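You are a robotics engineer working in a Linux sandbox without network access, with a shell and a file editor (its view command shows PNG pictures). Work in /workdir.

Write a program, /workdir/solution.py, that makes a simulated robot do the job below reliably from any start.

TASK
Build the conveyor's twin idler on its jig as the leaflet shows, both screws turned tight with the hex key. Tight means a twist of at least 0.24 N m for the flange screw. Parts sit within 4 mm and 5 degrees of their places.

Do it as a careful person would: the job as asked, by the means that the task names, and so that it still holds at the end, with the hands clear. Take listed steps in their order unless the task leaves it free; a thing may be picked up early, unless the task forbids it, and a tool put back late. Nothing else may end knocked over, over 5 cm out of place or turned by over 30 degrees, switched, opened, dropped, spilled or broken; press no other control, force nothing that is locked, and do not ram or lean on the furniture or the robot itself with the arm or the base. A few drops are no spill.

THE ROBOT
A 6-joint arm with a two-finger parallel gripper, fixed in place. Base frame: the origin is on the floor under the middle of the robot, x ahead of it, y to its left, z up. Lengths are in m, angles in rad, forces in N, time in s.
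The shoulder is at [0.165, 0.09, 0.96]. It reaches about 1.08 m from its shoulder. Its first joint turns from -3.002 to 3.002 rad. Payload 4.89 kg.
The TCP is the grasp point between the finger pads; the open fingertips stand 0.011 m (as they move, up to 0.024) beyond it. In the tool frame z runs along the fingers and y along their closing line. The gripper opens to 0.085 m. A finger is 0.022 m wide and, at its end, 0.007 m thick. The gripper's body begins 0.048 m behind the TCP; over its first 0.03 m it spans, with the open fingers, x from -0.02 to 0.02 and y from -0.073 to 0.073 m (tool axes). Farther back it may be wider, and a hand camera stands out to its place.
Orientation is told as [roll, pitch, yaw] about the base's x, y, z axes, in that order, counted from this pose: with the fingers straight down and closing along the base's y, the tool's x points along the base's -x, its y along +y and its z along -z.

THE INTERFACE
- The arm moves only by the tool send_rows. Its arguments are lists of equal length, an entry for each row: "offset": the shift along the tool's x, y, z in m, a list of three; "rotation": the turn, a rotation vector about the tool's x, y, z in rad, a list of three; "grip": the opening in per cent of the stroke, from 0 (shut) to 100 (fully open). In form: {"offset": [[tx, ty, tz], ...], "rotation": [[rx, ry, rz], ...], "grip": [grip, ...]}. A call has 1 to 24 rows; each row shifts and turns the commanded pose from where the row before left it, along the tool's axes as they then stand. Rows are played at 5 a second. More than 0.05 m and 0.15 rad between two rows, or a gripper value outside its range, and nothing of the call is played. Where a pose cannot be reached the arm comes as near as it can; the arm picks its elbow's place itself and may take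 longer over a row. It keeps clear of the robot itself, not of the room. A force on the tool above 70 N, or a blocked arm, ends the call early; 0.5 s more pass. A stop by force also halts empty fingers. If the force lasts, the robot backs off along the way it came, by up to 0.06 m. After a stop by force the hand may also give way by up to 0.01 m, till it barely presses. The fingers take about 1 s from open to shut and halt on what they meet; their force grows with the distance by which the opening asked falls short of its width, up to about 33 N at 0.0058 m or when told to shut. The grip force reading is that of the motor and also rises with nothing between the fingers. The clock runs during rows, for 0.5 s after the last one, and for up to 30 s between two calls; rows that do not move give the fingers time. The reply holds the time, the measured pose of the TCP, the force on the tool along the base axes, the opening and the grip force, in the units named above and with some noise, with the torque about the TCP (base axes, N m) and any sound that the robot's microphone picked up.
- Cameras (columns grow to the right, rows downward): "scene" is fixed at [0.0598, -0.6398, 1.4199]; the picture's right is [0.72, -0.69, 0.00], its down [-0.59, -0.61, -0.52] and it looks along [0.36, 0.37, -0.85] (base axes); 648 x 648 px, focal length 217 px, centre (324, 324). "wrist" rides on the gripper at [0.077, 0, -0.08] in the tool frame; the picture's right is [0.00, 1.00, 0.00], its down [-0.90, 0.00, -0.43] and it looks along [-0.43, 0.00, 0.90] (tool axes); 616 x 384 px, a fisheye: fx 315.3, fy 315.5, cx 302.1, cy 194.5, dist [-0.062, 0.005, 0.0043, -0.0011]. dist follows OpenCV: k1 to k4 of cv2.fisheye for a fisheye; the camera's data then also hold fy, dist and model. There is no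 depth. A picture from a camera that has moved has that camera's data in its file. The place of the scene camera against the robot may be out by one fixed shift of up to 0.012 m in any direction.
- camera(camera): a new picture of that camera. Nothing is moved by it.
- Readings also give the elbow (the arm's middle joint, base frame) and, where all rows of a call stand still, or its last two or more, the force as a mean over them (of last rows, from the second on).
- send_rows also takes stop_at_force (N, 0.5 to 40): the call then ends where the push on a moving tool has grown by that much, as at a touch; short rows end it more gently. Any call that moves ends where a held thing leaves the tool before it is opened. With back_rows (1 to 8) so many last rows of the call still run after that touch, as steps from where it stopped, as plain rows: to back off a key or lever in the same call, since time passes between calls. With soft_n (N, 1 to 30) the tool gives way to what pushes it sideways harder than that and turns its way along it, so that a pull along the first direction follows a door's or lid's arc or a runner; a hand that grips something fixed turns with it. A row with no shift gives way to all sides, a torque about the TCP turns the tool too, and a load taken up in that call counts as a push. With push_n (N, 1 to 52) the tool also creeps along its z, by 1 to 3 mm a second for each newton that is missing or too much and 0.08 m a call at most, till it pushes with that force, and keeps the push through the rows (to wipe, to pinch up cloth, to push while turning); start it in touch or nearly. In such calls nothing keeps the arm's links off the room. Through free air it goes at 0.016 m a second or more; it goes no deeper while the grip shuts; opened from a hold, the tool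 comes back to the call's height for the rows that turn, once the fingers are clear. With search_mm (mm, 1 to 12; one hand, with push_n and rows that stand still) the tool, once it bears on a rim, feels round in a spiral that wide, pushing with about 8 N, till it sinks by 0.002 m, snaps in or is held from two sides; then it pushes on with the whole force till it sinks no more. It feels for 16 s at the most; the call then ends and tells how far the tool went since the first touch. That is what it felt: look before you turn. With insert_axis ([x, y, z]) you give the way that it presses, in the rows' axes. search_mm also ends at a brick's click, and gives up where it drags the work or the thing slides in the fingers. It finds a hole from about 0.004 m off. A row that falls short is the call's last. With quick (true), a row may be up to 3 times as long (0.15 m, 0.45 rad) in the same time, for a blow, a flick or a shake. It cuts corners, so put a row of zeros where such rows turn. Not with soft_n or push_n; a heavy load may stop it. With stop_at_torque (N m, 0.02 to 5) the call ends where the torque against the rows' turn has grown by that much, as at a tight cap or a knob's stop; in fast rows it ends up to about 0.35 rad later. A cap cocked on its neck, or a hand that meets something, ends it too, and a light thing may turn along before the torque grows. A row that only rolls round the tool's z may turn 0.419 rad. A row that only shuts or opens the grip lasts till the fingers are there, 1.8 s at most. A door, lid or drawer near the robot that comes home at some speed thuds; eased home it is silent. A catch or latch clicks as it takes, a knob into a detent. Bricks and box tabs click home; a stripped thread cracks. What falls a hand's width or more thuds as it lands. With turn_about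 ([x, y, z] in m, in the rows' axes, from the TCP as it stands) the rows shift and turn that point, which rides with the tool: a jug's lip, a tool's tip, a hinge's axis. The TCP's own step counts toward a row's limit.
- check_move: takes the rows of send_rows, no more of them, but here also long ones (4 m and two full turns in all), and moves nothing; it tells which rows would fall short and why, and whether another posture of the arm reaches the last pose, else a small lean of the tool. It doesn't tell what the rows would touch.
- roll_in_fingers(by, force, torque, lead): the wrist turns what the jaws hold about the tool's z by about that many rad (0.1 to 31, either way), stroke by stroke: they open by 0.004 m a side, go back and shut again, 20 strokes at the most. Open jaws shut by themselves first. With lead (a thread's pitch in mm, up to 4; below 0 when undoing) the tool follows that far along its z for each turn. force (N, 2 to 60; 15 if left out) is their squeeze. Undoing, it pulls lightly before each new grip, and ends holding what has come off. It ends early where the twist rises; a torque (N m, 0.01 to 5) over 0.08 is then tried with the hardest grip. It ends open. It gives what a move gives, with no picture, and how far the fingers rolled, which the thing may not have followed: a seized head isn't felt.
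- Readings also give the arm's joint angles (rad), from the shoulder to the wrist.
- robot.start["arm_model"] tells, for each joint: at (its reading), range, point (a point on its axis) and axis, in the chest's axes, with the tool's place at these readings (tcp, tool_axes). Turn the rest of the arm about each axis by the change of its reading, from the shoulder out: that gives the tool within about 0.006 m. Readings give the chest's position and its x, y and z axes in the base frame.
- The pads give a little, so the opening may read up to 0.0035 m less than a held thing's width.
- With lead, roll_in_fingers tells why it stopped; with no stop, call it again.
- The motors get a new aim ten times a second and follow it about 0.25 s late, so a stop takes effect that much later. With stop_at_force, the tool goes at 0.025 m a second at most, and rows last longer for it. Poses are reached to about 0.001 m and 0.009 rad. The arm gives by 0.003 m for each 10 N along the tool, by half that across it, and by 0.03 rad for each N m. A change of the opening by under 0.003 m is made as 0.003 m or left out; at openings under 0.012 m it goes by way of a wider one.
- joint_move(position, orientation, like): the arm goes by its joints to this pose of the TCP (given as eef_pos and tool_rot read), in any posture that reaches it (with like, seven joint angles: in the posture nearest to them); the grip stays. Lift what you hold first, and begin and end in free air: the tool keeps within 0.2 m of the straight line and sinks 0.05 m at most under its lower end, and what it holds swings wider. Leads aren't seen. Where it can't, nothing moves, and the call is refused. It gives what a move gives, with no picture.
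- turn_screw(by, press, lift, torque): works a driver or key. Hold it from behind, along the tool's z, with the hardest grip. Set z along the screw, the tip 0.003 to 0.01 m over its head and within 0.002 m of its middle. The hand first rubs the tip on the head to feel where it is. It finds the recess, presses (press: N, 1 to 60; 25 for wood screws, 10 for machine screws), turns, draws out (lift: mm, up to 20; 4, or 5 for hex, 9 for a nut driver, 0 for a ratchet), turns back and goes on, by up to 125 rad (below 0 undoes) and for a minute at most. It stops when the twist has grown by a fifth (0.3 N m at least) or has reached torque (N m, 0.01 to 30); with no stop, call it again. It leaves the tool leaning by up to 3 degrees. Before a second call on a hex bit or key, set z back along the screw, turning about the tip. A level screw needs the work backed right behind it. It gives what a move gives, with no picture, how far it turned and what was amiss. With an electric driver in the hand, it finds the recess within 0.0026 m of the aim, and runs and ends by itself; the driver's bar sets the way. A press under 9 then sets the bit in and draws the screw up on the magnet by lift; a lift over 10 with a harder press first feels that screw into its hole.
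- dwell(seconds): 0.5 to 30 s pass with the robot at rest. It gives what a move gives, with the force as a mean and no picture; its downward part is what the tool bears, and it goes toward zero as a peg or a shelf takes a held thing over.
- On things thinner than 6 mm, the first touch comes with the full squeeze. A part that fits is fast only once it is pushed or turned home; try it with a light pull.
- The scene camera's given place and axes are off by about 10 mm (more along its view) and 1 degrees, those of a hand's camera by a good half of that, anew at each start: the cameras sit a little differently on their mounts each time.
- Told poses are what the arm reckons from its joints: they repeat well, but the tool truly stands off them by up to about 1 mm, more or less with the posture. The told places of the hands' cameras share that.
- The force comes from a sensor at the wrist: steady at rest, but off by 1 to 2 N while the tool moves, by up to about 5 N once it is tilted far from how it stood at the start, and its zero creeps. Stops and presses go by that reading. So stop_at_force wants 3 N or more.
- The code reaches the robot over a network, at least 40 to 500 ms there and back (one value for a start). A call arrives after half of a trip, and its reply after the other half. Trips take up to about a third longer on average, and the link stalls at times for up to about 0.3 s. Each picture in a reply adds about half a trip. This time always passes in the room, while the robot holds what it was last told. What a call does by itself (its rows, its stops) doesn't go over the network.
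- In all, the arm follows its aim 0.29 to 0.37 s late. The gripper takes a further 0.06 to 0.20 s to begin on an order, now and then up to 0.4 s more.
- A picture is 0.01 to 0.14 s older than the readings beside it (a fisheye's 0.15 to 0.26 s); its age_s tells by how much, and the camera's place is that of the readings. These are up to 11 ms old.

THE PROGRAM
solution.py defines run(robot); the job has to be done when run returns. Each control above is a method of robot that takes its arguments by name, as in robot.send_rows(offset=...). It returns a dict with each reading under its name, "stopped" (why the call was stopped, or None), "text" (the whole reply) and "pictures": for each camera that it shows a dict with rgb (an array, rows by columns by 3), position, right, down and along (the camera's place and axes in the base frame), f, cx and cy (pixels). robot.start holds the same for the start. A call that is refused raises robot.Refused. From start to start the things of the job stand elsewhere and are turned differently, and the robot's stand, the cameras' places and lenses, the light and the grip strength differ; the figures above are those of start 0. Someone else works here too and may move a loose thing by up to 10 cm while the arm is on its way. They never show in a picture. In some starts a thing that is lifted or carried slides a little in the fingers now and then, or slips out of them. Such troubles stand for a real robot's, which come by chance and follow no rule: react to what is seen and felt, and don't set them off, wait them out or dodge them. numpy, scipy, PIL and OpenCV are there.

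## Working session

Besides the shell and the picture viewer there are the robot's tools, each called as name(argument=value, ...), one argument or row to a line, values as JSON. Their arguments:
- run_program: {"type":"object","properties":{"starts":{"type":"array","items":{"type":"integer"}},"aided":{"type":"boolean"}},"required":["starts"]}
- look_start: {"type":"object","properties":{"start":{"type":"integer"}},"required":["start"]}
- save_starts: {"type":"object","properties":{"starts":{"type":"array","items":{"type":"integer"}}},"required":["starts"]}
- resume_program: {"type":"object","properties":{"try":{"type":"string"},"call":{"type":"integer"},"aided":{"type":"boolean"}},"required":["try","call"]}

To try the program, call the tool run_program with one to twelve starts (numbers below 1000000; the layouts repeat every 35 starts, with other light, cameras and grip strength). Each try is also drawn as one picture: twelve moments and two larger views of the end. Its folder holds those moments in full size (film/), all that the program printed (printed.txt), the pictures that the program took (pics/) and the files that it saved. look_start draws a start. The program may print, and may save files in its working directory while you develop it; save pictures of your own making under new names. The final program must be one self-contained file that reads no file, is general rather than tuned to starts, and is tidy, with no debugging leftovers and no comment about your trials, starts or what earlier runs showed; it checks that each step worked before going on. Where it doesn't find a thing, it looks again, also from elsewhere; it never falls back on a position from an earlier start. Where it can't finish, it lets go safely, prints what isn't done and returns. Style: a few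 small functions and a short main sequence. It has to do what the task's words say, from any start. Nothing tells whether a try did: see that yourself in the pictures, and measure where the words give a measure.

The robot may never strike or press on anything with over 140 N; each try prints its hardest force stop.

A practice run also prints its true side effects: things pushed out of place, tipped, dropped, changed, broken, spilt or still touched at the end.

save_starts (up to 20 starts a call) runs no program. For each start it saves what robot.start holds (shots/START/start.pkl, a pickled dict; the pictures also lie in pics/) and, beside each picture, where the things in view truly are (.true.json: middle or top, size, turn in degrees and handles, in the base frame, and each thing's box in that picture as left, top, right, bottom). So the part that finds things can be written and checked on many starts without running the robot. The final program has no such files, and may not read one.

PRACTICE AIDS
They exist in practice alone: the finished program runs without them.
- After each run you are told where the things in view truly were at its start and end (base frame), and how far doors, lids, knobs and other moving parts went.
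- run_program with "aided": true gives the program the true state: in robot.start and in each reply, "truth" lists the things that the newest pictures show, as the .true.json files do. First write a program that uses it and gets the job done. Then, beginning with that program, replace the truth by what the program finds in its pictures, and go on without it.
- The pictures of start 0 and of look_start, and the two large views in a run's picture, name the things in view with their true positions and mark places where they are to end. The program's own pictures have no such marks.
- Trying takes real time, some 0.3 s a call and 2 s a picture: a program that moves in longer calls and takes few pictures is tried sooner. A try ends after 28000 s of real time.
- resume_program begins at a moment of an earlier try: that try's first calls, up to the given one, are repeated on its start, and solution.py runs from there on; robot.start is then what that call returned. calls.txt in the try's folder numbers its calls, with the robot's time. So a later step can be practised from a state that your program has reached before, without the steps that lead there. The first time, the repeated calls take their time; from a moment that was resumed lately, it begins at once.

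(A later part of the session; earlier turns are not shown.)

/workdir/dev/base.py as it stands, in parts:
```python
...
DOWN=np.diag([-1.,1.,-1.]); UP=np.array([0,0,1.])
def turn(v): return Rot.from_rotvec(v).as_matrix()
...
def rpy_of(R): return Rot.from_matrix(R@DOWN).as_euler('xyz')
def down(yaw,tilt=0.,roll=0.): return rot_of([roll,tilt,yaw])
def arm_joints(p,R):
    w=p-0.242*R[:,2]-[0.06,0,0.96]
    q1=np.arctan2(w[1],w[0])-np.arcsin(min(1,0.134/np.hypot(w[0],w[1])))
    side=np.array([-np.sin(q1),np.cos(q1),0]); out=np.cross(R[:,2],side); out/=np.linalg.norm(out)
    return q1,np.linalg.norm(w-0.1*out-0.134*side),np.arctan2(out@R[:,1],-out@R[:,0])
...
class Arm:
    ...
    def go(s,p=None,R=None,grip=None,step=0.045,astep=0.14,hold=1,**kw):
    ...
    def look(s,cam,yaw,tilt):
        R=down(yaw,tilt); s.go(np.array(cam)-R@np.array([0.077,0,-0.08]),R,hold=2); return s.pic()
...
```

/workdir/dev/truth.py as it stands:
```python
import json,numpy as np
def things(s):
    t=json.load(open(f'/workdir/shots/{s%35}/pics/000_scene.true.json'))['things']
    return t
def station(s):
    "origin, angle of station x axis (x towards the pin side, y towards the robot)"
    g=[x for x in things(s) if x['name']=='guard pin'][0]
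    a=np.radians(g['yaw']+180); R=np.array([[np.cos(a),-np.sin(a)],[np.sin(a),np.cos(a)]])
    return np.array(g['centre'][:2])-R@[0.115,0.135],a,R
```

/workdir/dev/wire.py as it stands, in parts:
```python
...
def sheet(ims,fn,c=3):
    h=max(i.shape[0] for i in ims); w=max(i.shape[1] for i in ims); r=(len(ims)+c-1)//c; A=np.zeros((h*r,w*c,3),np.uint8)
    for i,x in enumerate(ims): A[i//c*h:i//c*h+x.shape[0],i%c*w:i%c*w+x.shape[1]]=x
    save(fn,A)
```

run_program(
  starts=[24,25,26,27,28,29,30,31,32,33,34],
  aided=true,
)

```text
start 24: the program ran to its end; ended at 60 s after 34 calls; force stops 0; side effects: none; picture: runs/014_start24/film.png
truly, at the start (base frame, m): bearing block middle [0.478, -0.509, 0.73], turned -151.0 degrees; belt pulley middle [0.701, -0.184, 0.726], turned -102.0 degrees; belt pulley middle [0.587, -0.263, 0.729], turned 45.0 degrees; short spacer middle [0.628, -0.191, 0.724], turned 79.0 degrees; short spacer middle [1.083, -0.179, 0.724], turned -66.0 degrees; belt pulley middle [0.82, -0.012, 0.726], turned 98.0 degrees; belt pulley middle [0.662, -0.118, 0.726], turned 137.0 degrees; long spacer middle [0.758, -0.205, 0.73], turned 150.0 degrees; long spacer middle [1.009, -0.09, 0.73], turned -80.0 degrees; belt pulley middle [0.932, -0.316, 0.726], turned 109.0 degrees; belt pulley middle [0.668, -0.287, 0.726], turned 64.0 degrees; bearing block middle [0.768, -0.394, 0.73], turned 48.0 degrees; guard pin middle [0.737, -0.115, 0.774], turned -135.0 degrees; flange screw middle [0.568, -0.306, 0.754], turned -135.0 degrees; flange screw middle [0.54, -0.334, 0.754], turned -135.0 degrees
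truly, at the end (base frame, m): belt pulley middle [0.701, -0.184, 0.726], turned -102.0 degrees; belt pulley middle [0.587, -0.263, 0.729], turned 45.0 degrees; short spacer middle [0.628, -0.191, 0.724], turned 79.0 degrees; short spacer middle [1.083, -0.179, 0.724], turned -66.0 degrees; belt pulley middle [0.82, -0.012, 0.726], turned 98.0 degrees; belt pulley middle [0.662, -0.118, 0.726], turned 137.0 degrees; long spacer middle [0.758, -0.205, 0.73], turned 150.0 degrees; long spacer middle [1.009, -0.09, 0.73], turned -80.0 degrees; belt pulley middle [0.932, -0.316, 0.726], turned 109.0 degrees; belt pulley middle [0.668, -0.287, 0.726], turned 64.0 degrees; bearing block middle [0.768, -0.394, 0.73], turned 48.0 degrees; guard pin middle [0.737, -0.115, 0.774], turned -135.0 degrees; leaflet middle [1.021, -0.454, 0.853], turned -140.0 degrees

start 25: the program ran to its end; ended at 55 s after 34 calls; force stops 0; side effects: none; picture: runs/014_start25/film.png
truly, at the start (base frame, m): bearing block middle [0.108, -0.605, 0.731], turned -65.0 degrees; belt pulley middle [0.493, -0.612, 0.726], turned -151.0 degrees; belt pulley middle [0.731, -0.681, 0.726], turned 35.0 degrees; short spacer middle [0.739, -0.608, 0.724], turned -178.0 degrees; short spacer middle [0.62, -0.523, 0.724], turned -156.0 degrees; belt pulley middle [0.689, -0.545, 0.726], turned 142.0 degrees; belt pulley middle [0.438, -0.545, 0.726], turned -87.0 degrees; long spacer middle [0.38, -0.784, 0.73], turned -66.0 degrees; long spacer middle [0.594, -0.673, 0.736], turned -66.0 degrees; belt pulley middle [0.58, -0.832, 0.726], turned 118.0 degrees; belt pulley middle [0.341, -0.52, 0.726], turned -134.0 degrees; bearing block middle [0.259, -0.767, 0.737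], turned 98.0 degrees; guard pin middle [0.54, -0.553, 0.774], turned -180.0 degrees; flange screw middle [0.285, -0.568, 0.754], turned -180.0 degrees; flange screw middle [0.245, -0.568, 0.754], turned -180.0 degrees
truly, at the end (base frame, m): bearing block middle [0.108, -0.605, 0.731], turned -65.0 degrees; belt pulley middle [0.493, -0.612, 0.726], turned -151.0 degrees; belt pulley middle [0.731, -0.681, 0.726], turned 35.0 degrees; short spacer middle [0.739, -0.608, 0.724], turned -178.0 degrees; short spacer middle [0.62, -0.523, 0.724], turned -156.0 degrees; belt pulley middle [0.689, -0.545, 0.726], turned 142.0 degrees; belt pulley middle [0.438, -0.545, 0.726], turned -87.0 degrees; long spacer middle [0.38, -0.784, 0.73], turned -66.0 degrees; long spacer middle [0.594, -0.673, 0.736], turned -66.0 degrees; belt pulley middle [0.58, -0.832, 0.726], turned 118.0 degrees; belt pulley middle [0.341, -0.52, 0.726], turned -134.0 degrees; bearing block middle [0.259, -0.767, 0.737], turned 98.0 degrees; guard pin middle [0.54, -0.553, 0.774], turned -180.0 degrees; flange screw middle [0.285, -0.568, 0.754], turned -180.0 degrees; flange screw middle [0.245, -0.568, 0.754], turned -180.0 degrees; leaflet middle [0.466, -0.982, 0.853], turned 178.0 degrees

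start 26: the program ran to its end; ended at 65 s after 34 calls; force stops 0; side effects: none; picture: runs/014_start26/film.png
truly, at the start (base frame, m): bearing block middle [0.128, -0.619, 0.734], turned 90.0 degrees; belt pulley middle [0.631, -0.688, 0.732], turned 165.0 degrees; belt pulley middle [0.341, -0.683, 0.73], turned 169.0 degrees; short spacer middle [0.481, -0.767, 0.724], turned 26.0 degrees; short spacer middle [0.736, -0.747, 0.724], turned 23.0 degrees; belt pulley middle [0.727, -0.67, 0.726], turned 132.0 degrees; belt pulley middle [0.568, -0.597, 0.732], turned -125.0 degrees; long spacer middle [0.476, -0.678, 0.736], turned -27.0 degrees; long spacer middle [0.254, -0.771, 0.73], turned 136.0 degrees; belt pulley middle [0.645, -0.479, 0.726], turned -20.0 degrees; belt pulley middle [0.391, -0.481, 0.726], turned 136.0 degrees; bearing block middle [0.18, -0.752, 0.73], turned 90.0 degrees; guard pin middle [0.54, -0.503, 0.774], turned -180.0 degrees; flange screw middle [0.285, -0.518, 0.754], turned -180.0 degrees; flange screw middle [0.245, -0.518, 0.754], turned -180.0 degrees; t-handle hex key middle [0.195, -0.518, 0.776], turned -90.0 degrees
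truly, at the end (base frame, m): bearing block middle [0.128, -0.619, 0.734], turned 90.0 degrees; belt pulley middle [0.631, -0.688, 0.732], turned 165.0 degrees; belt pulley middle [0.341, -0.683, 0.73], turned 169.0 degrees; short spacer middle [0.481, -0.767, 0.724], turned 26.0 degrees; short spacer middle [0.736, -0.747, 0.724], turned 23.0 degrees; belt pulley middle [0.727, -0.67, 0.726], turned 132.0 degrees; belt pulley middle [0.568, -0.597, 0.732], turned -125.0 degrees; long spacer middle [0.476, -0.678, 0.736], turned -27.0 degrees; long spacer middle [0.254, -0.771, 0.73], turned 136.0 degrees; belt pulley middle [0.645, -0.479, 0.726], turned -20.0 degrees; belt pulley middle [0.391, -0.481, 0.726], turned 136.0 degrees; bearing block middle [0.18, -0.752, 0.73], turned 90.0 degrees; guard pin middle [0.54, -0.503, 0.774], turned -180.0 degrees; flange screw middle [0.285, -0.518, 0.754], turned -180.0 degrees; flange screw middle [0.245, -0.518, 0.754], turned -180.0 degrees; leaflet middle [0.454, -0.924, 0.853], turned -175.0 degrees

start 27: the program ran to its end; ended at 56 s after 34 calls; force stops 0; side effects: none; picture: runs/014_start27/film.png
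truly, at the start (base frame, m): bearing block middle [0.355, -0.735, 0.73], turned 87.0 degrees; belt pulley middle [0.664, -0.484, 0.726], turned -27.0 degrees; belt pulley middle [0.23, -0.563, 0.73], turned -76.0 degrees; short spacer middle [0.441, -0.766, 0.724], turned 70.0 degrees; short spacer middle [0.694, -0.612, 0.724], turned 103.0 degrees; belt pulley middle [0.615, -0.729, 0.732], turned -165.0 degrees; belt pulley middle [0.509, -0.752, 0.73], turned 135.0 degrees; long spacer middle [0.556, -0.51, 0.73], turned -64.0 degrees; long spacer middle [0.585, -0.6, 0.736], turned 21.0 degrees; belt pulley middle [0.387, -0.501, 0.726], turned 62.0 degrees; belt pulley middle [0.267, -0.73, 0.726], turned 105.0 degrees; bearing block middle [0.067, -0.585, 0.731], turned 83.0 degrees; guard pin middle [0.49, -0.503, 0.774], turned -180.0 degrees; flange screw middle [0.235, -0.518, 0.754], turned -180.0 degrees; flange screw middle [0.195, -0.518, 0.754], turned -180.0 degrees; t-handle hex key middle [0.145, -0.518, 0.776], turned -90.0 degrees
truly, at the end (base frame, m): bearing block middle [0.355, -0.735, 0.73], turned 87.0 degrees; belt pulley middle [0.664, -0.484, 0.726], turned -27.0 degrees; belt pulley middle [0.23, -0.563, 0.73], turned -76.0 degrees; short spacer middle [0.441, -0.766, 0.724], turned 70.0 degrees; short spacer middle [0.694, -0.612, 0.724], turned 103.0 degrees; belt pulley middle [0.615, -0.729, 0.732], turned -165.0 degrees; belt pulley middle [0.509, -0.752, 0.73], turned 135.0 degrees; long spacer middle [0.556, -0.51, 0.73], turned -64.0 degrees; long spacer middle [0.585, -0.6, 0.736], turned 21.0 degrees; belt pulley middle [0.387, -0.501, 0.726], turned 62.0 degrees; belt pulley middle [0.267, -0.73, 0.726], turned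 105.0 degrees; bearing block middle [0.067, -0.585, 0.731], turned 83.0 degrees; guard pin middle [0.49, -0.503, 0.774], turned -180.0 degrees; flange screw middle [0.235, -0.518, 0.754], turned -180.0 degrees; flange screw middle [0.195, -0.518, 0.754], turned -180.0 degrees; leaflet middle [0.395, -0.95, 0.853], turned -168.0 degrees

start 28: the program ran to its end; ended at 54 s after 34 calls; force stops 0; side effects: none; picture: runs/014_start28/film.png
truly, at the start (base frame, m): bearing block middle [0.843, -0.325, 0.727], turned -94.0 degrees; belt pulley middle [0.589, -0.053, 0.726], turned -92.0 degrees; belt pulley middle [0.694, 0.102, 0.732], turned 16.0 degrees; short spacer middle [0.711, 0.167, 0.73], turned 23.0 degrees; short spacer middle [0.636, 0.225, 0.724], turned -59.0 degrees; belt pulley middle [0.882, 0.068, 0.726], turned -1.0 degrees; belt pulley middle [0.868, 0.226, 0.726], turned -79.0 degrees; long spacer middle [0.644, 0.059, 0.736], turned 4.0 degrees; long spacer middle [0.823, -0.111, 0.73], turned 173.0 degrees; belt pulley middle [0.609, -0.127, 0.726], turned 69.0 degrees; belt pulley middle [0.857, -0.058, 0.726], turned 65.0 degrees; bearing block middle [0.705, -0.428, 0.727], turned -109.0 degrees; guard pin middle [0.603, 0.04, 0.774], turned -90.0 degrees; flange screw middle [0.618, -0.215, 0.754], turned -90.0 degrees; flange screw middle [0.618, -0.255, 0.754], turned -90.0 degrees; t-handle hex key middle [0.618, -0.305, 0.776], turned 0.0 degrees
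truly, at the end (base frame, m): bearing block middle [0.843, -0.325, 0.727], turned -94.0 degrees; belt pulley middle [0.589, -0.053, 0.726], turned -92.0 degrees; belt pulley middle [0.694, 0.102, 0.732], turned 16.0 degrees; short spacer middle [0.711, 0.167, 0.73], turned 23.0 degrees; short spacer middle [0.636, 0.225, 0.724], turned -59.0 degrees; belt pulley middle [0.882, 0.068, 0.726], turned -1.0 degrees; belt pulley middle [0.868, 0.226, 0.726], turned -79.0 degrees; long spacer middle [0.644, 0.059, 0.736], turned 4.0 degrees; long spacer middle [0.823, -0.111, 0.73], turned 173.0 degrees; belt pulley middle [0.609, -0.127, 0.726], turned 69.0 degrees; belt pulley middle [0.857, -0.058, 0.726], turned 65.0 degrees; bearing block middle [0.705, -0.428, 0.727], turned -109.0 degrees; guard pin middle [0.603, 0.04, 0.774], turned -90.0 degrees; leaflet middle [1.039, -0.024, 0.853], turned -83.0 degrees

start 29: the program ran to its end; ended at 53 s after 34 calls; force stops 0; side effects: none; picture: runs/014_start29/film.png
truly, at the start (base frame, m): bearing block middle [0.345, -0.469, 0.727], turned 28.0 degrees; belt pulley middle [0.296, -0.58, 0.731], turned -80.0 degrees; belt pulley middle [0.447, -0.494, 0.726], turned 4.0 degrees; short spacer middle [0.7, -0.564, 0.724], turned -179.0 degrees; short spacer middle [0.587, -0.622, 0.73], turned 9.0 degrees; belt pulley middle [0.645, -0.554, 0.732], turned 15.0 degrees; belt pulley middle [0.465, -0.393, 0.726], turned 115.0 degrees; long spacer middle [0.654, -0.628, 0.736], turned 56.0 degrees; long spacer middle [0.529, -0.617, 0.736], turned -176.0 degrees; belt pulley middle [0.616, -0.847, 0.726], turned 131.0 degrees; belt pulley middle [0.239, -0.428, 0.729], turned -17.0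 degrees; bearing block middle [0.144, -0.67, 0.732], turned 98.0 degrees; guard pin middle [0.49, -0.453, 0.774], turned -180.0 degrees; flange screw middle [0.235, -0.468, 0.754], turned -180.0 degrees; flange screw middle [0.195, -0.468, 0.754], turned -180.0 degrees; t-handle hex key middle [0.145, -0.468, 0.776], turned -90.0 degrees
truly, at the end (base frame, m): bearing block middle [0.345, -0.469, 0.727], turned 28.0 degrees; belt pulley middle [0.296, -0.58, 0.731], turned -80.0 degrees; belt pulley middle [0.447, -0.494, 0.726], turned 4.0 degrees; short spacer middle [0.7, -0.564, 0.724], turned -179.0 degrees; short spacer middle [0.587, -0.622, 0.73], turned 9.0 degrees; belt pulley middle [0.645, -0.554, 0.732], turned 15.0 degrees; long spacer middle [0.654, -0.628, 0.736], turned 56.0 degrees; long spacer middle [0.529, -0.617, 0.736], turned -176.0 degrees; belt pulley middle [0.616, -0.847, 0.726], turned 131.0 degrees; belt pulley middle [0.239, -0.428, 0.729], turned -17.0 degrees; bearing block middle [0.144, -0.67, 0.732], turned 98.0 degrees; guard pin middle [0.49, -0.453, 0.774], turned -180.0 degrees; flange screw middle [0.235, -0.468, 0.754], turned -180.0 degrees; flange screw middle [0.195, -0.468, 0.754], turned -180.0 degrees; leaflet middle [0.325, -0.881, 0.853], turned 179.0 degrees

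start 30: the program ran to its end; ended at 64 s after 34 calls; force stops 0; side effects: none; picture: runs/014_start30/film.png
truly, at the start (base frame, m): bearing block middle [0.481, -0.433, 0.727], turned -137.0 degrees; belt pulley middle [0.74, 0.036, 0.726], turned -160.0 degrees; belt pulley middle [0.675, 0.09, 0.726], turned 150.0 degrees; short spacer middle [0.799, -0.033, 0.724], turned 86.0 degrees; short spacer middle [0.569, -0.141, 0.729], turned -53.0 degrees; belt pulley middle [0.549, 0.005, 0.726], turned -145.0 degrees; belt pulley middle [0.861, -0.127, 0.726], turned -49.0 degrees; long spacer middle [0.579, 0.067, 0.73], turned -74.0 degrees; long spacer middle [0.629, -0.284, 0.73], turned 100.0 degrees; belt pulley middle [0.541, -0.301, 0.73], turned 64.0 degrees; belt pulley middle [0.217, -0.325, 0.726], turned -138.0 degrees; bearing block middle [0.454, -0.123, 0.727], turned 91.0 degrees; guard pin middle [0.525, -0.045, 0.774], turned -135.0 degrees; flange screw middle [0.356, -0.236, 0.754], turned -135.0 degrees; flange screw middle [0.327, -0.264, 0.754], turned -135.0 degrees; t-handle hex key middle [0.292, -0.299, 0.776], turned -45.0 degrees
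truly, at the end (base frame, m): bearing block middle [0.481, -0.433, 0.727], turned -137.0 degrees; belt pulley middle [0.74, 0.036, 0.726], turned -160.0 degrees; belt pulley middle [0.675, 0.09, 0.726], turned 150.0 degrees; short spacer middle [0.799, -0.033, 0.724], turned 86.0 degrees; short spacer middle [0.569, -0.141, 0.729], turned -53.0 degrees; belt pulley middle [0.549, 0.005, 0.726], turned -145.0 degrees; belt pulley middle [0.861, -0.127, 0.726], turned -49.0 degrees; long spacer middle [0.579, 0.067, 0.73], turned -74.0 degrees; long spacer middle [0.629, -0.284, 0.73], turned 100.0 degrees; belt pulley middle [0.541, -0.301, 0.73], turned 64.0 degrees; belt pulley middle [0.217, -0.325, 0.726], turned -138.0 degrees; bearing block middle [0.454, -0.123, 0.727], turned 91.0 degrees; guard pin middle [0.525, -0.045, 0.774], turned -135.0 degrees; flange screw middle [0.356, -0.236, 0.754], turned -135.0 degrees; flange screw middle [0.327, -0.264, 0.754], turned -135.0 degrees; leaflet middle [0.763, -0.439, 0.853], turned -126.0 degrees

start 31: the program ran to its end; ended at 61 s after 34 calls; force stops 0; side effects: none; picture: runs/014_start31/film.png
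truly, at the start (base frame, m): bearing block middle [0.237, -0.555, 0.741], turned -180.0 degrees; belt pulley middle [0.492, -0.495, 0.726], turned -109.0 degrees; belt pulley middle [0.356, -0.502, 0.726], turned 20.0 degrees; short spacer middle [0.426, -0.494, 0.724], turned 95.0 degrees; short spacer middle [0.494, -0.58, 0.73], turned -26.0 degrees; belt pulley middle [0.751, -0.475, 0.726], turned 178.0 degrees; belt pulley middle [0.264, -0.429, 0.729], turned -92.0 degrees; long spacer middle [0.537, -0.733, 0.73], turned -163.0 degrees; long spacer middle [0.587, -0.524, 0.736], turned 13.0 degrees; belt pulley middle [0.701, -0.764, 0.726], turned 29.0 degrees; belt pulley middle [0.38, -0.682, 0.726], turned -100.0 degrees; bearing block middle [0.237, -0.621, 0.741], turned -180.0 degrees; guard pin middle [0.54, -0.453, 0.774], turned -180.0 degrees; flange screw middle [0.285, -0.468, 0.754], turned -180.0 degrees; flange screw middle [0.245, -0.468, 0.754], turned -180.0 degrees; t-handle hex key middle [0.195, -0.468, 0.776], turned -90.0 degrees
truly, at the end (base frame, m): bearing block middle [0.237, -0.555, 0.741], turned -180.0 degrees; belt pulley middle [0.492, -0.495, 0.726], turned -109.0 degrees; belt pulley middle [0.356, -0.502, 0.726], turned 20.0 degrees; short spacer middle [0.426, -0.494, 0.724], turned 95.0 degrees; short spacer middle [0.494, -0.58, 0.73], turned -26.0 degrees; belt pulley middle [0.751, -0.475, 0.726], turned 178.0 degrees; belt pulley middle [0.264, -0.429, 0.729], turned -92.0 degrees; long spacer middle [0.537, -0.733, 0.73], turned -163.0 degrees; long spacer middle [0.587, -0.524, 0.736], turned 13.0 degrees; belt pulley middle [0.701, -0.764, 0.726], turned 29.0 degrees; belt pulley middle [0.38, -0.682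, 0.726], turned -100.0 degrees; bearing block middle [0.237, -0.621, 0.741], turned -180.0 degrees; flange screw middle [0.285, -0.468, 0.754], turned -180.0 degrees; flange screw middle [0.245, -0.468, 0.754], turned -180.0 degrees; leaflet middle [0.412, -0.903, 0.853], turned 170.0 degrees

start 32: the program ran to its end; ended at 68 s after 34 calls; force stops 0; side effects: none; picture: runs/014_start32/film.png
truly, at the start (base frame, m): bearing block middle [0.416, -0.437, 0.727], turned -178.0 degrees; belt pulley middle [0.761, -0.663, 0.726], turned 96.0 degrees; belt pulley middle [0.6, -0.721, 0.726], turned -48.0 degrees; short spacer middle [0.662, -0.493, 0.73], turned -171.0 degrees; short spacer middle [0.452, -0.508, 0.724], turned -1.0 degrees; belt pulley middle [0.381, -0.525, 0.726], turned -135.0 degrees; belt pulley middle [0.73, -0.442, 0.726], turned 137.0 degrees; long spacer middle [0.638, -0.43, 0.73], turned -165.0 degrees; long spacer middle [0.708, -0.684, 0.734], turned 30.0 degrees; belt pulley middle [0.746, -0.585, 0.726], turned 150.0 degrees; belt pulley middle [0.305, -0.7, 0.726], turned 95.0 degrees; bearing block middle [0.43, -0.71, 0.727], turned 7.0 degrees; guard pin middle [0.54, -0.453, 0.774], turned -180.0 degrees; flange screw middle [0.285, -0.468, 0.754], turned -180.0 degrees; flange screw middle [0.245, -0.468, 0.754], turned -180.0 degrees; t-handle hex key middle [0.195, -0.468, 0.776], turned -90.0 degrees
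truly, at the end (base frame, m): belt pulley middle [0.761, -0.663, 0.726], turned 96.0 degrees; belt pulley middle [0.6, -0.721, 0.726], turned -48.0 degrees; short spacer middle [0.662, -0.493, 0.73], turned -171.0 degrees; belt pulley middle [0.381, -0.525, 0.726], turned -135.0 degrees; belt pulley middle [0.73, -0.442, 0.726], turned 137.0 degrees; long spacer middle [0.638, -0.43, 0.73], turned -165.0 degrees; long spacer middle [0.708, -0.684, 0.734], turned 30.0 degrees; belt pulley middle [0.746, -0.585, 0.726], turned 150.0 degrees; belt pulley middle [0.305, -0.7, 0.726], turned 95.0 degrees; bearing block middle [0.43, -0.71, 0.727], turned 7.0 degrees; guard pin middle [0.54, -0.453, 0.774], turned -180.0 degrees; flange screw middle [0.285, -0.468, 0.754], turned -180.0 degrees; flange screw middle [0.245, -0.468, 0.754], turned -180.0 degrees; leaflet middle [0.491, -0.896, 0.853], turned -175.0 degrees

start 33: the program ran to its end; ended at 51 s after 34 calls; force stops 0; side effects: none; picture: runs/014_start33/film.png
truly, at the start (base frame, m): bearing block middle [0.02, -0.628, 0.731], turned -140.0 degrees; belt pulley middle [0.278, -0.588, 0.731], turned 63.0 degrees; belt pulley middle [0.587, -0.74, 0.726], turned 80.0 degrees; short spacer middle [0.243, -0.449, 0.724], turned 0.0 degrees; short spacer middle [0.335, -0.408, 0.724], turned 112.0 degrees; belt pulley middle [0.5, -0.378, 0.726], turned 130.0 degrees; belt pulley middle [0.415, -0.531, 0.732], turned 128.0 degrees; long spacer middle [0.542, -0.585, 0.736], turned -13.0 degrees; long spacer middle [0.56, -0.644, 0.734], turned -115.0 degrees; belt pulley middle [0.591, -0.386, 0.726], turned -92.0 degrees; belt pulley middle [0.157, -0.657, 0.726], turned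 -144.0 degrees; bearing block middle [0.282, -0.382, 0.727], turned 119.0 degrees; guard pin middle [0.44, -0.403, 0.774], turned -180.0 degrees; flange screw middle [0.185, -0.418, 0.754], turned -180.0 degrees; flange screw middle [0.145, -0.418, 0.754], turned -180.0 degrees
truly, at the end (base frame, m): bearing block middle [0.02, -0.628, 0.731], turned -140.0 degrees; belt pulley middle [0.278, -0.588, 0.731], turned 63.0 degrees; belt pulley middle [0.587, -0.74, 0.726], turned 80.0 degrees; short spacer middle [0.243, -0.449, 0.724], turned 0.0 degrees; short spacer middle [0.335, -0.408, 0.724], turned 112.0 degrees; belt pulley middle [0.5, -0.378, 0.726], turned 130.0 degrees; belt pulley middle [0.415, -0.531, 0.732], turned 128.0 degrees; long spacer middle [0.542, -0.585, 0.736], turned -13.0 degrees; long spacer middle [0.56, -0.644, 0.734], turned -115.0 degrees; belt pulley middle [0.591, -0.386, 0.726], turned -92.0 degrees; belt pulley middle [0.157, -0.657, 0.726], turned -144.0 degrees; bearing block middle [0.282, -0.382, 0.727], turned 119.0 degrees; guard pin middle [0.44, -0.403, 0.774], turned -180.0 degrees; flange screw middle [0.185, -0.418, 0.754], turned -180.0 degrees; flange screw middle [0.145, -0.418, 0.754], turned -180.0 degrees; leaflet middle [0.262, -0.825, 0.853], turned 174.0 degrees

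start 34: the program ran to its end; ended at 62 s after 34 calls; force stops 0; side effects: none; picture: runs/014_start34/film.png
truly, at the start (base frame, m): bearing block middle [0.296, -0.655, 0.731], turned 103.0 degrees; belt pulley middle [0.678, -0.456, 0.726], turned -166.0 degrees; belt pulley middle [0.349, -0.475, 0.726], turned -131.0 degrees; short spacer middle [0.43, -0.444, 0.724], turned -141.0 degrees; short spacer middle [0.55, -0.693, 0.729], turned -61.0 degrees; belt pulley middle [0.713, -0.529, 0.726], turned -30.0 degrees; belt pulley middle [0.299, -0.539, 0.73], turned -7.0 degrees; long spacer middle [0.41, -0.497, 0.73], turned 50.0 degrees; long spacer middle [0.668, -0.749, 0.73], turned -36.0 degrees; belt pulley middle [0.598, -0.808, 0.726], turned -178.0 degrees; belt pulley middle [0.154, -0.746, 0.726], turned 57.0 degrees; bearing block middle [0.021, -0.667, 0.727], turned 91.0 degrees; guard pin middle [0.49, -0.453, 0.774], turned -180.0 degrees; flange screw middle [0.235, -0.468, 0.754], turned -180.0 degrees; flange screw middle [0.195, -0.468, 0.754], turned -180.0 degrees; t-handle hex key middle [0.145, -0.468, 0.776], turned -90.0 degrees
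truly, at the end (base frame, m): bearing block middle [0.296, -0.655, 0.731], turned 103.0 degrees; belt pulley middle [0.678, -0.456, 0.726], turned -166.0 degrees; belt pulley middle [0.349, -0.475, 0.726], turned -131.0 degrees; short spacer middle [0.43, -0.444, 0.724], turned -141.0 degrees; short spacer middle [0.55, -0.693, 0.729], turned -61.0 degrees; belt pulley middle [0.713, -0.529, 0.726], turned -30.0 degrees; belt pulley middle [0.299, -0.539, 0.73], turned -7.0 degrees; long spacer middle [0.41, -0.497, 0.73], turned 50.0 degrees; long spacer middle [0.668, -0.749, 0.73], turned -36.0 degrees; belt pulley middle [0.598, -0.808, 0.726], turned -178.0 degrees; belt pulley middle [0.154, -0.746, 0.726], turned 57.0 degrees; bearing block middle [0.021, -0.667, 0.727], turned 91.0 degrees; guard pin middle [0.49, -0.453, 0.774], turned -180.0 degrees; flange screw middle [0.235, -0.468, 0.754], turned -180.0 degrees; flange screw middle [0.195, -0.468, 0.754], turned -180.0 degrees; leaflet middle [0.346, -0.901, 0.853], turned 175.0 degrees
```

```bash
cd /workdir && cat > dev/data.py <<'E'
import sys,glob,pickle,json; sys.path.insert(0,'/workdir/dev')
import numpy as np
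from truth import station
def log(s):
    f=[x for x in glob.glob(f'/workdir/runs/01[234]_start{s}/log.pkl')][0]
    return pickle.load(open(f,'rb'))
def truth(s):
    "all things seen in any picture of the survey"
    out=[]
    for r in log(s):
        for t in r['truth']:
            if not any(o['name']==t['name'] and np.linalg.norm(np.array(o['centre'])-t['centre'])<0.005 for o in out): out.append(t)
    return out
E
python3 -c "
import sys; sys.path.insert(0,'dev')
from data import *; from wire import *
ims=[cv2.resize(log(s)[0]['pictures']['wrist']['rgb'],(308,192),interpolation=cv2.INTER_AREA) for s in range(35)]
sheet(ims,'pics/look.png',5)
for s in range(35):
    T=truth(s); O,a,R=station(s); l=[t for t in T if t['name']=='leaflet'][0]
    print(s,len(T),(R.T@(np.array(l['centre'][:2])-O)).round(3),l['size'],round(l['yaw']-np.degrees(a))%360,{t['name'] for t in T}-{'bearing block','belt pulley','short spacer','long spacer','guard pin','flange screw','t-handle hex key','leaflet'})
"
```

```text
0 17 [ 0.047 -0.279] [0.42, 0.193, 0.265] 181 set()
1 18 [ 0.032 -0.274] [0.42, 0.193, 0.265] 179 {'black plug'}
2 17 [-0.101 -0.283] [0.42, 0.193, 0.265] 188 set()
3 17 [-0.019 -0.302] [0.42, 0.193, 0.265] 172 set()
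4 17 [-0.068 -0.275] [0.42, 0.193, 0.265] 183 set()
5 20 [-0.048 -0.264] [0.42, 0.193, 0.265] 181 {'teal plug', 'black plug', 'red plug'}
6 17 [-0.012 -0.316] [0.42, 0.193, 0.265] 173 set()
7 17 [-0.019 -0.297] [0.42, 0.193, 0.265] 172 set()
8 20 [ 0.049 -0.312] [0.42, 0.193, 0.265] 186 {'teal plug', 'black plug', 'red plug'}
9 19 [ 0.014 -0.296] [0.42, 0.193, 0.265] 176 {'teal plug', 'black plug'}
10 17 [ 0.054 -0.275] [0.42, 0.193, 0.265] 174 set()
11 19 [ 0.023 -0.318] [0.42, 0.193, 0.265] 170 {'teal plug', 'black plug'}
12 18 [-0.   -0.29] [0.42, 0.193, 0.265] 179 {'teal plug'}
13 18 [-0.011 -0.313] [0.42, 0.193, 0.265] 185 {'red plug'}
14 17 [-0.015 -0.309] [0.42, 0.193, 0.265] 179 set()
15 20 [-0.02  -0.297] [0.42, 0.193, 0.265] 179 {'teal plug', 'black plug', 'red plug'}
16 18 [ 0.004 -0.273] [0.42, 0.193, 0.265] 176 {'black plug'}
17 17 [-0.038 -0.299] [0.42, 0.193, 0.265] 177 set()
18 17 [ 0.07  -0.303] [0.42, 0.193, 0.265] 183 set()
19 17 [ 0.077 -0.3  ] [0.42, 0.193, 0.265] 189 set()
20 17 [-0.061 -0.303] [0.42, 0.193, 0.265] 171 set()
21 17 [ 0.095 -0.292] [0.42, 0.193, 0.265] 182 set()
22 17 [-0.011 -0.299] [0.42, 0.193, 0.265] 174 set()
23 17 [ 0.036 -0.302] [0.42, 0.193, 0.265] 179 set()
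24 18 [ 0.076 -0.306] [0.42, 0.193, 0.265] 175 {'black plug'}
25 17 [ 0.041 -0.294] [0.42, 0.193, 0.265] 178 set()
26 17 [ 0.029 -0.286] [0.42, 0.193, 0.265] 185 set()
27 17 [ 0.02  -0.312] [0.42, 0.193, 0.265] 192 set()
28 20 [ 0.051 -0.301] [0.42, 0.193, 0.265] 187 {'teal plug', 'black plug', 'red plug'}
29 17 [-0.05  -0.293] [0.42, 0.193, 0.265] 179 set()
30 17 [ 0.005 -0.312] [0.42, 0.193, 0.265] 189 set()
31 17 [-0.013 -0.315] [0.42, 0.193, 0.265] 170 set()
32 17 [ 0.066 -0.308] [0.42, 0.193, 0.265] 185 set()
33 17 [-0.063 -0.287] [0.42, 0.193, 0.265] 174 set()
34 17 [-0.029 -0.313] [0.42, 0.193, 0.265] 175 set()
```

View /workdir/pics/look.png

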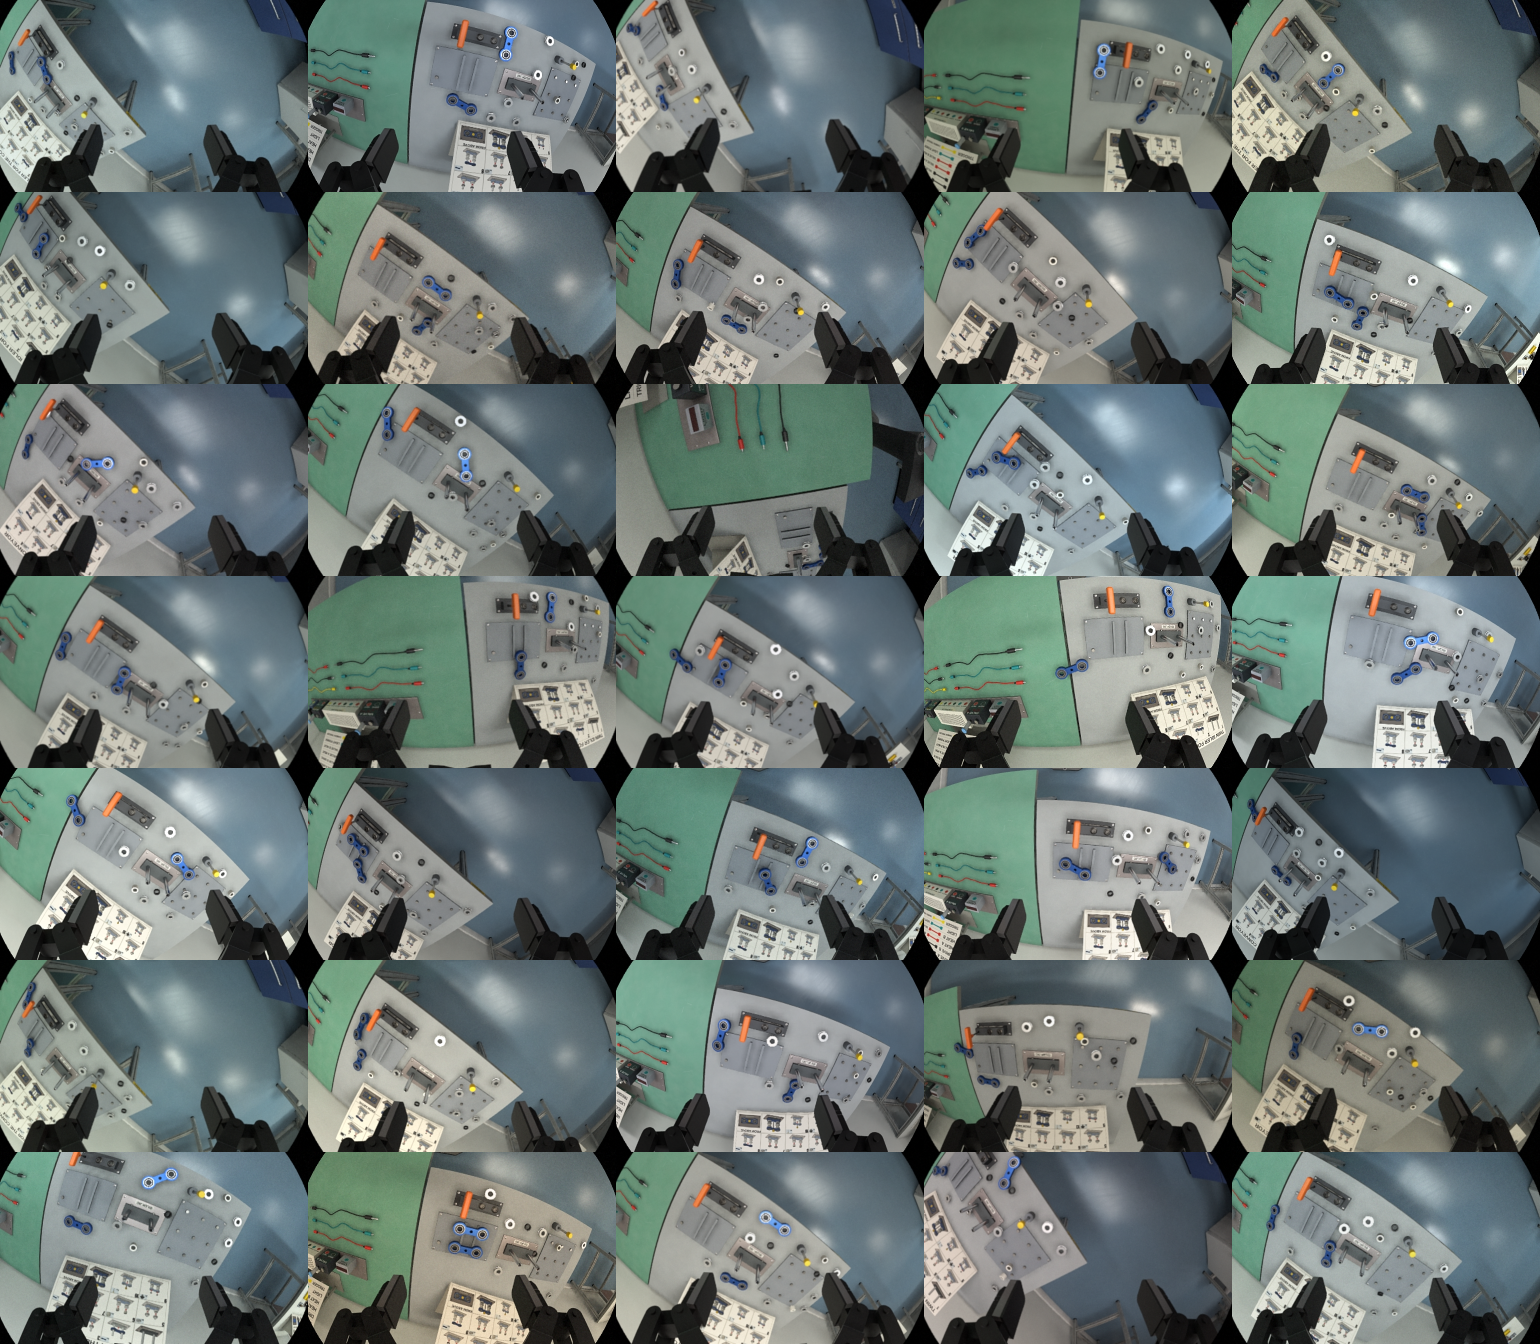

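```bash
cd /workdir && head -8 runs/013_start12/calls.txt | cut -c1-260; python3 -c "
import sys; sys.path.insert(0,'dev')
from data import *; from base import *
for r in log(12)[:3]: print(r['tool'][0],rpy_of(r['tool'][1]),arm_joints(*r['tool']))
st=pickle.load(open('shots/12/start.pkl','rb')); print(st['eef_pos'],st['joint angles'],arm_joints(np.array(st['eef_pos']),DOWN))
for s in range(35):
  st=pickle.load(open(f'shots/{s}/start.pkl','rb')); print(s,np.round(st['joint angles'],1).tolist(),end=';')
"
```

```text
1 1.1 s send_rows
2 1.4 s camera
3 2.6 s send_rows
4 2.9 s camera
5 5.5 s send_rows
6 5.8 s camera
7 9.2 s send_rows
8 9.4 s camera
[-0.1203 -0.7384  1.0606] [ 0.     0.    -0.176] (np.float64(-1.9875069008806556), np.float64(0.7331600284644546), np.float64(-1.8115069008806557))
[-0.1137 -0.7342  1.0614] [ 0.002  0.    -0.184] (np.float64(-1.9815183382399046), np.float64(0.7290127938538651), np.float64(-1.7975179001758976))
[ 0.0774 -0.6228  0.9335] [ 0.163  0.192 -0.832] (np.float64(-1.7403224171122127), np.float64(0.6182568119032449), np.float64(-0.8865601790229276))
[-0.1268, -0.7655, 1.0547] [-1.981, 0.735, 0.0, 0.782, 1.517, 1.571, -1.981] (np.float64(-1.9810316507122507), np.float64(0.7556443872048811), np.float64(-1.9810316507122507))
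0 [-0.9, 0.0, 0.0, 1.6, 1.7, 1.6, -0.9];1 [-0.9, -0.2, 0.0, 2.0, 1.8, 1.6, -0.9];2 [-0.8, -0.3, 0.0, 2.0, 1.7, 1.6, -0.8];3 [-1.7, 0.2, 0.0, 1.6, 1.8, 1.6, -1.7];4 [-0.9, 0.1, 0.0, 1.6, 1.7, 1.6, -0.9];5 [-0.1, 0.2, 0.0, 1.5, 1.6, 1.6, -0.1];6 [-1.1, 0.2, 0.0, 1.7, 1.8, 1.6, -1.1];7 [-1.2, 0.0, 0.0, 1.8, 1.8, 1.6, -1.2];8 [-0.2, 0.2, 0.0, 1.7, 1.9, 1.6, -0.2];9 [-0.6, 0.1, 0.0, 1.8, 1.8, 1.6, -0.6];10 [-1.0, 0.1, 0.0, 1.8, 1.9, 1.6, -1.0];11 [-0.4, -0.0, 0.0, 1.7, 1.7, 1.6, -0.4];12 [-2.0, 0.7, 0.0, 0.8, 1.5, 1.6, -2.0];13 [-1.0, 0.2, 0.0, 1.7, 1.9, 1.6, -1.0];14 [-1.4, 0.1, 0.0, 1.6, 1.6, 1.6, -1.4];15 [-1.1, 0.2, 0.0, 1.6, 1.7, 1.6, -1.1];16 [-1.2, -0.2, 0.0, 2.0, 1.8, 1.6, -1.2];17 [-1.2, 0.2, 0.0, 1.5, 1.7, 1.6, -1.2];18 [-2.0, -0.0, 0.0, 1.7, 1.7, 1.6, -2.0];19 [-1.6, -0.0, 0.0, 1.7, 1.7, 1.6, -1.6];20 [-1.2, 0.1, 0.0, 1.6, 1.7, 1.6, -1.2];21 [-1.1, -0.2, 0.0, 1.9, 1.8, 1.6, -1.1];22 [-1.5, -0.0, 0.0, 1.8, 1.8, 1.6, -1.5];23 [-1.8, 0.0, 0.0, 1.7, 1.7, 1.6, -1.8];24 [-0.2, -0.0, 0.0, 1.7, 1.7, 1.6, -0.2];25 [-0.9, -0.1, 0.0, 1.8, 1.8, 1.6, -0.9];26 [-1.1, 0.2, 0.0, 1.7, 1.9, 1.6, -1.1];27 [-1.6, 0.1, 0.0, 1.8, 1.9, 1.6, -1.6];28 [-0.2, 0.1, 0.0, 1.6, 1.7, 1.6, -0.2];29 [-1.2, -0.0, 0.0, 1.7, 1.6, 1.6, -1.2];30 [-0.7, -0.1, 0.0, 2.0, 1.8, 1.6, -0.7];31 [-1.7, -0.2, 0.0, 2.0, 1.8, 1.6, -1.7];32 [-1.2, 0.1, 0.0, 1.6, 1.7, 1.6, -1.2];33 [-0.8, 0.0, 0.0, 1.6, 1.7, 1.6, -0.8];34 [-1.3, -0.2, 0.0, 1.8, 1.6, 1.6, -1.3];
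```

```bash
cd /workdir && python3 -c "
import sys; sys.path.insert(0,'dev')
from data import *; from base import *
for s in range(35):
    O,ang,_=station(s); S=turn([0,0,ang]); O=np.r_[O,0.72]; L=log(s); k=0
    for j,y in enumerate((0.12,-0.02,-0.16)):
        for x in (-0.35,-0.19,-0.03,0.13,0.29)[::1-2*(j%2)]:
            t=O+S@[x,y,0]; p,R=L[2+k]['tool']; k+=1
            e=np.linalg.norm(p+R[:,2]*0.22-t)
            if e>0.006: print(s,k,round(e,3))
    print(s,[round(np.hypot(r['tool'][0][0]-.06,r['tool'][0][1]),2).item() for r in L[:2]],end='; ')
"; ls runs/013_start12/film
```

```text
0 [0.5, 0.5]; 1 [0.5, 0.5]; 2 [0.5, 0.5]; 3 [0.5, 0.5]; 4 [0.5, 0.5]; 5 [0.5, 0.5]; 6 [0.5, 0.5]; 7 [0.5, 0.5]; 8 [0.5, 0.5]; 9 [0.5, 0.5]; 10 [0.5, 0.5]; 11 [0.5, 0.5]; 12 [0.76, 0.75]; 13 [0.5, 0.5]; 14 [0.5, 0.5]; 15 [0.5, 0.5]; 16 [0.5, 0.5]; 17 [0.5, 0.5]; 18 1 0.018
18 11 0.14
18 [0.5, 0.5]; 19 [0.5, 0.5]; 20 [0.5, 0.5]; 21 [0.5, 0.5]; 22 [0.5, 0.5]; 23 1 0.046
23 [0.5, 0.5]; 24 [0.5, 0.5]; 25 [0.5, 0.5]; 26 [0.5, 0.5]; 27 [0.5, 0.5]; 28 [0.5, 0.5]; 29 [0.5, 0.5]; 30 [0.5, 0.5]; 31 [0.5, 0.5]; 32 [0.5, 0.5]; 33 1 0.017
33 11 0.14
33 [0.5, 0.5]; 34 [0.5, 0.5]; 00_0s.png
01_6s.png
02_13s.png
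03_13s.png
04_21s.png
05_28s.png
06_36s.png
07_44s.png
08_52s.png
09_52s.png
10_59s.png
11_60s.png
```

View /workdir/runs/013_start12/film.png

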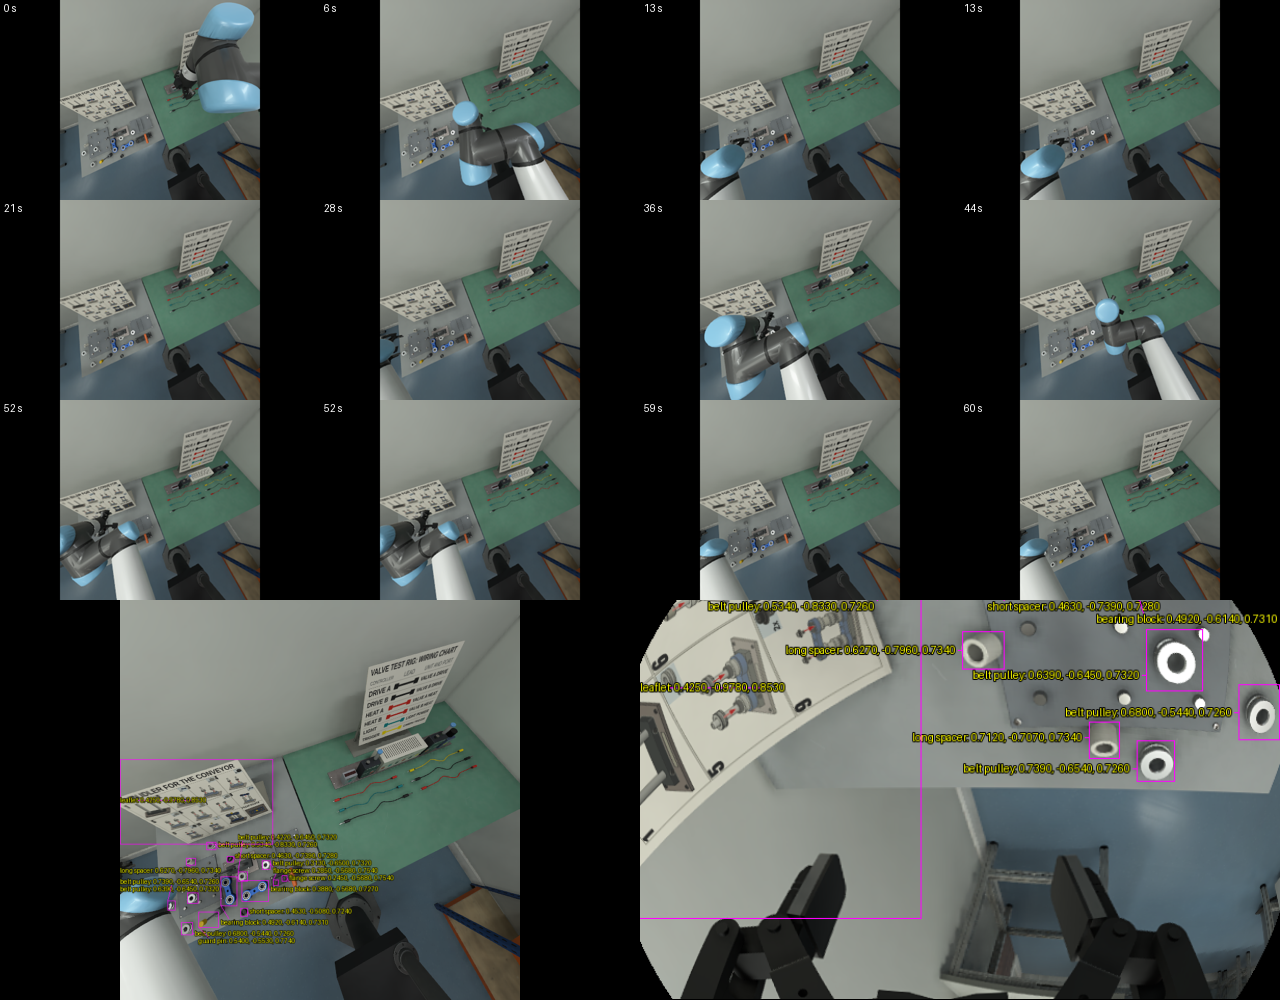

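```bash
cd /workdir && cat > dev/x5_body.py <<'E'
def run(robot):
    a=Arm(robot)
    def chk(p,R):
        r=robot.check_move(offset=[(a.R.T@(np.array(p)-a.p)).tolist()],rotation=[Rot.from_matrix(a.R.T@R).as_rotvec().tolist()],grip=[100])
        return r
    a.go([0.25,-0.55,0.95],down(-1.0))
    first=True
    for rad,z in ((0.45,0.76),(0.6,0.76),(0.8,0.76),(0.45,0.9),(0.6,0.9),(0.8,0.9),(0.45,1.12),(0.6,1.12)):
        for az in np.radians(np.arange(-85,-125,-4)):
            p=np.array([0.06+rad*np.cos(az),rad*np.sin(az),z]); r=chk(p,down(-1.0))
            if first: print(r); first=False; ok=r['text']
            if 'short' in r['text'] and r['text']!=ok: print(rad,z,round(np.degrees(az)),np.round(arm_joints(p,down(-1.0)),2),r['text'][:170]); break
E
cat dev/base.py dev/x5_body.py > solution.py
```

```text
(no output)
```

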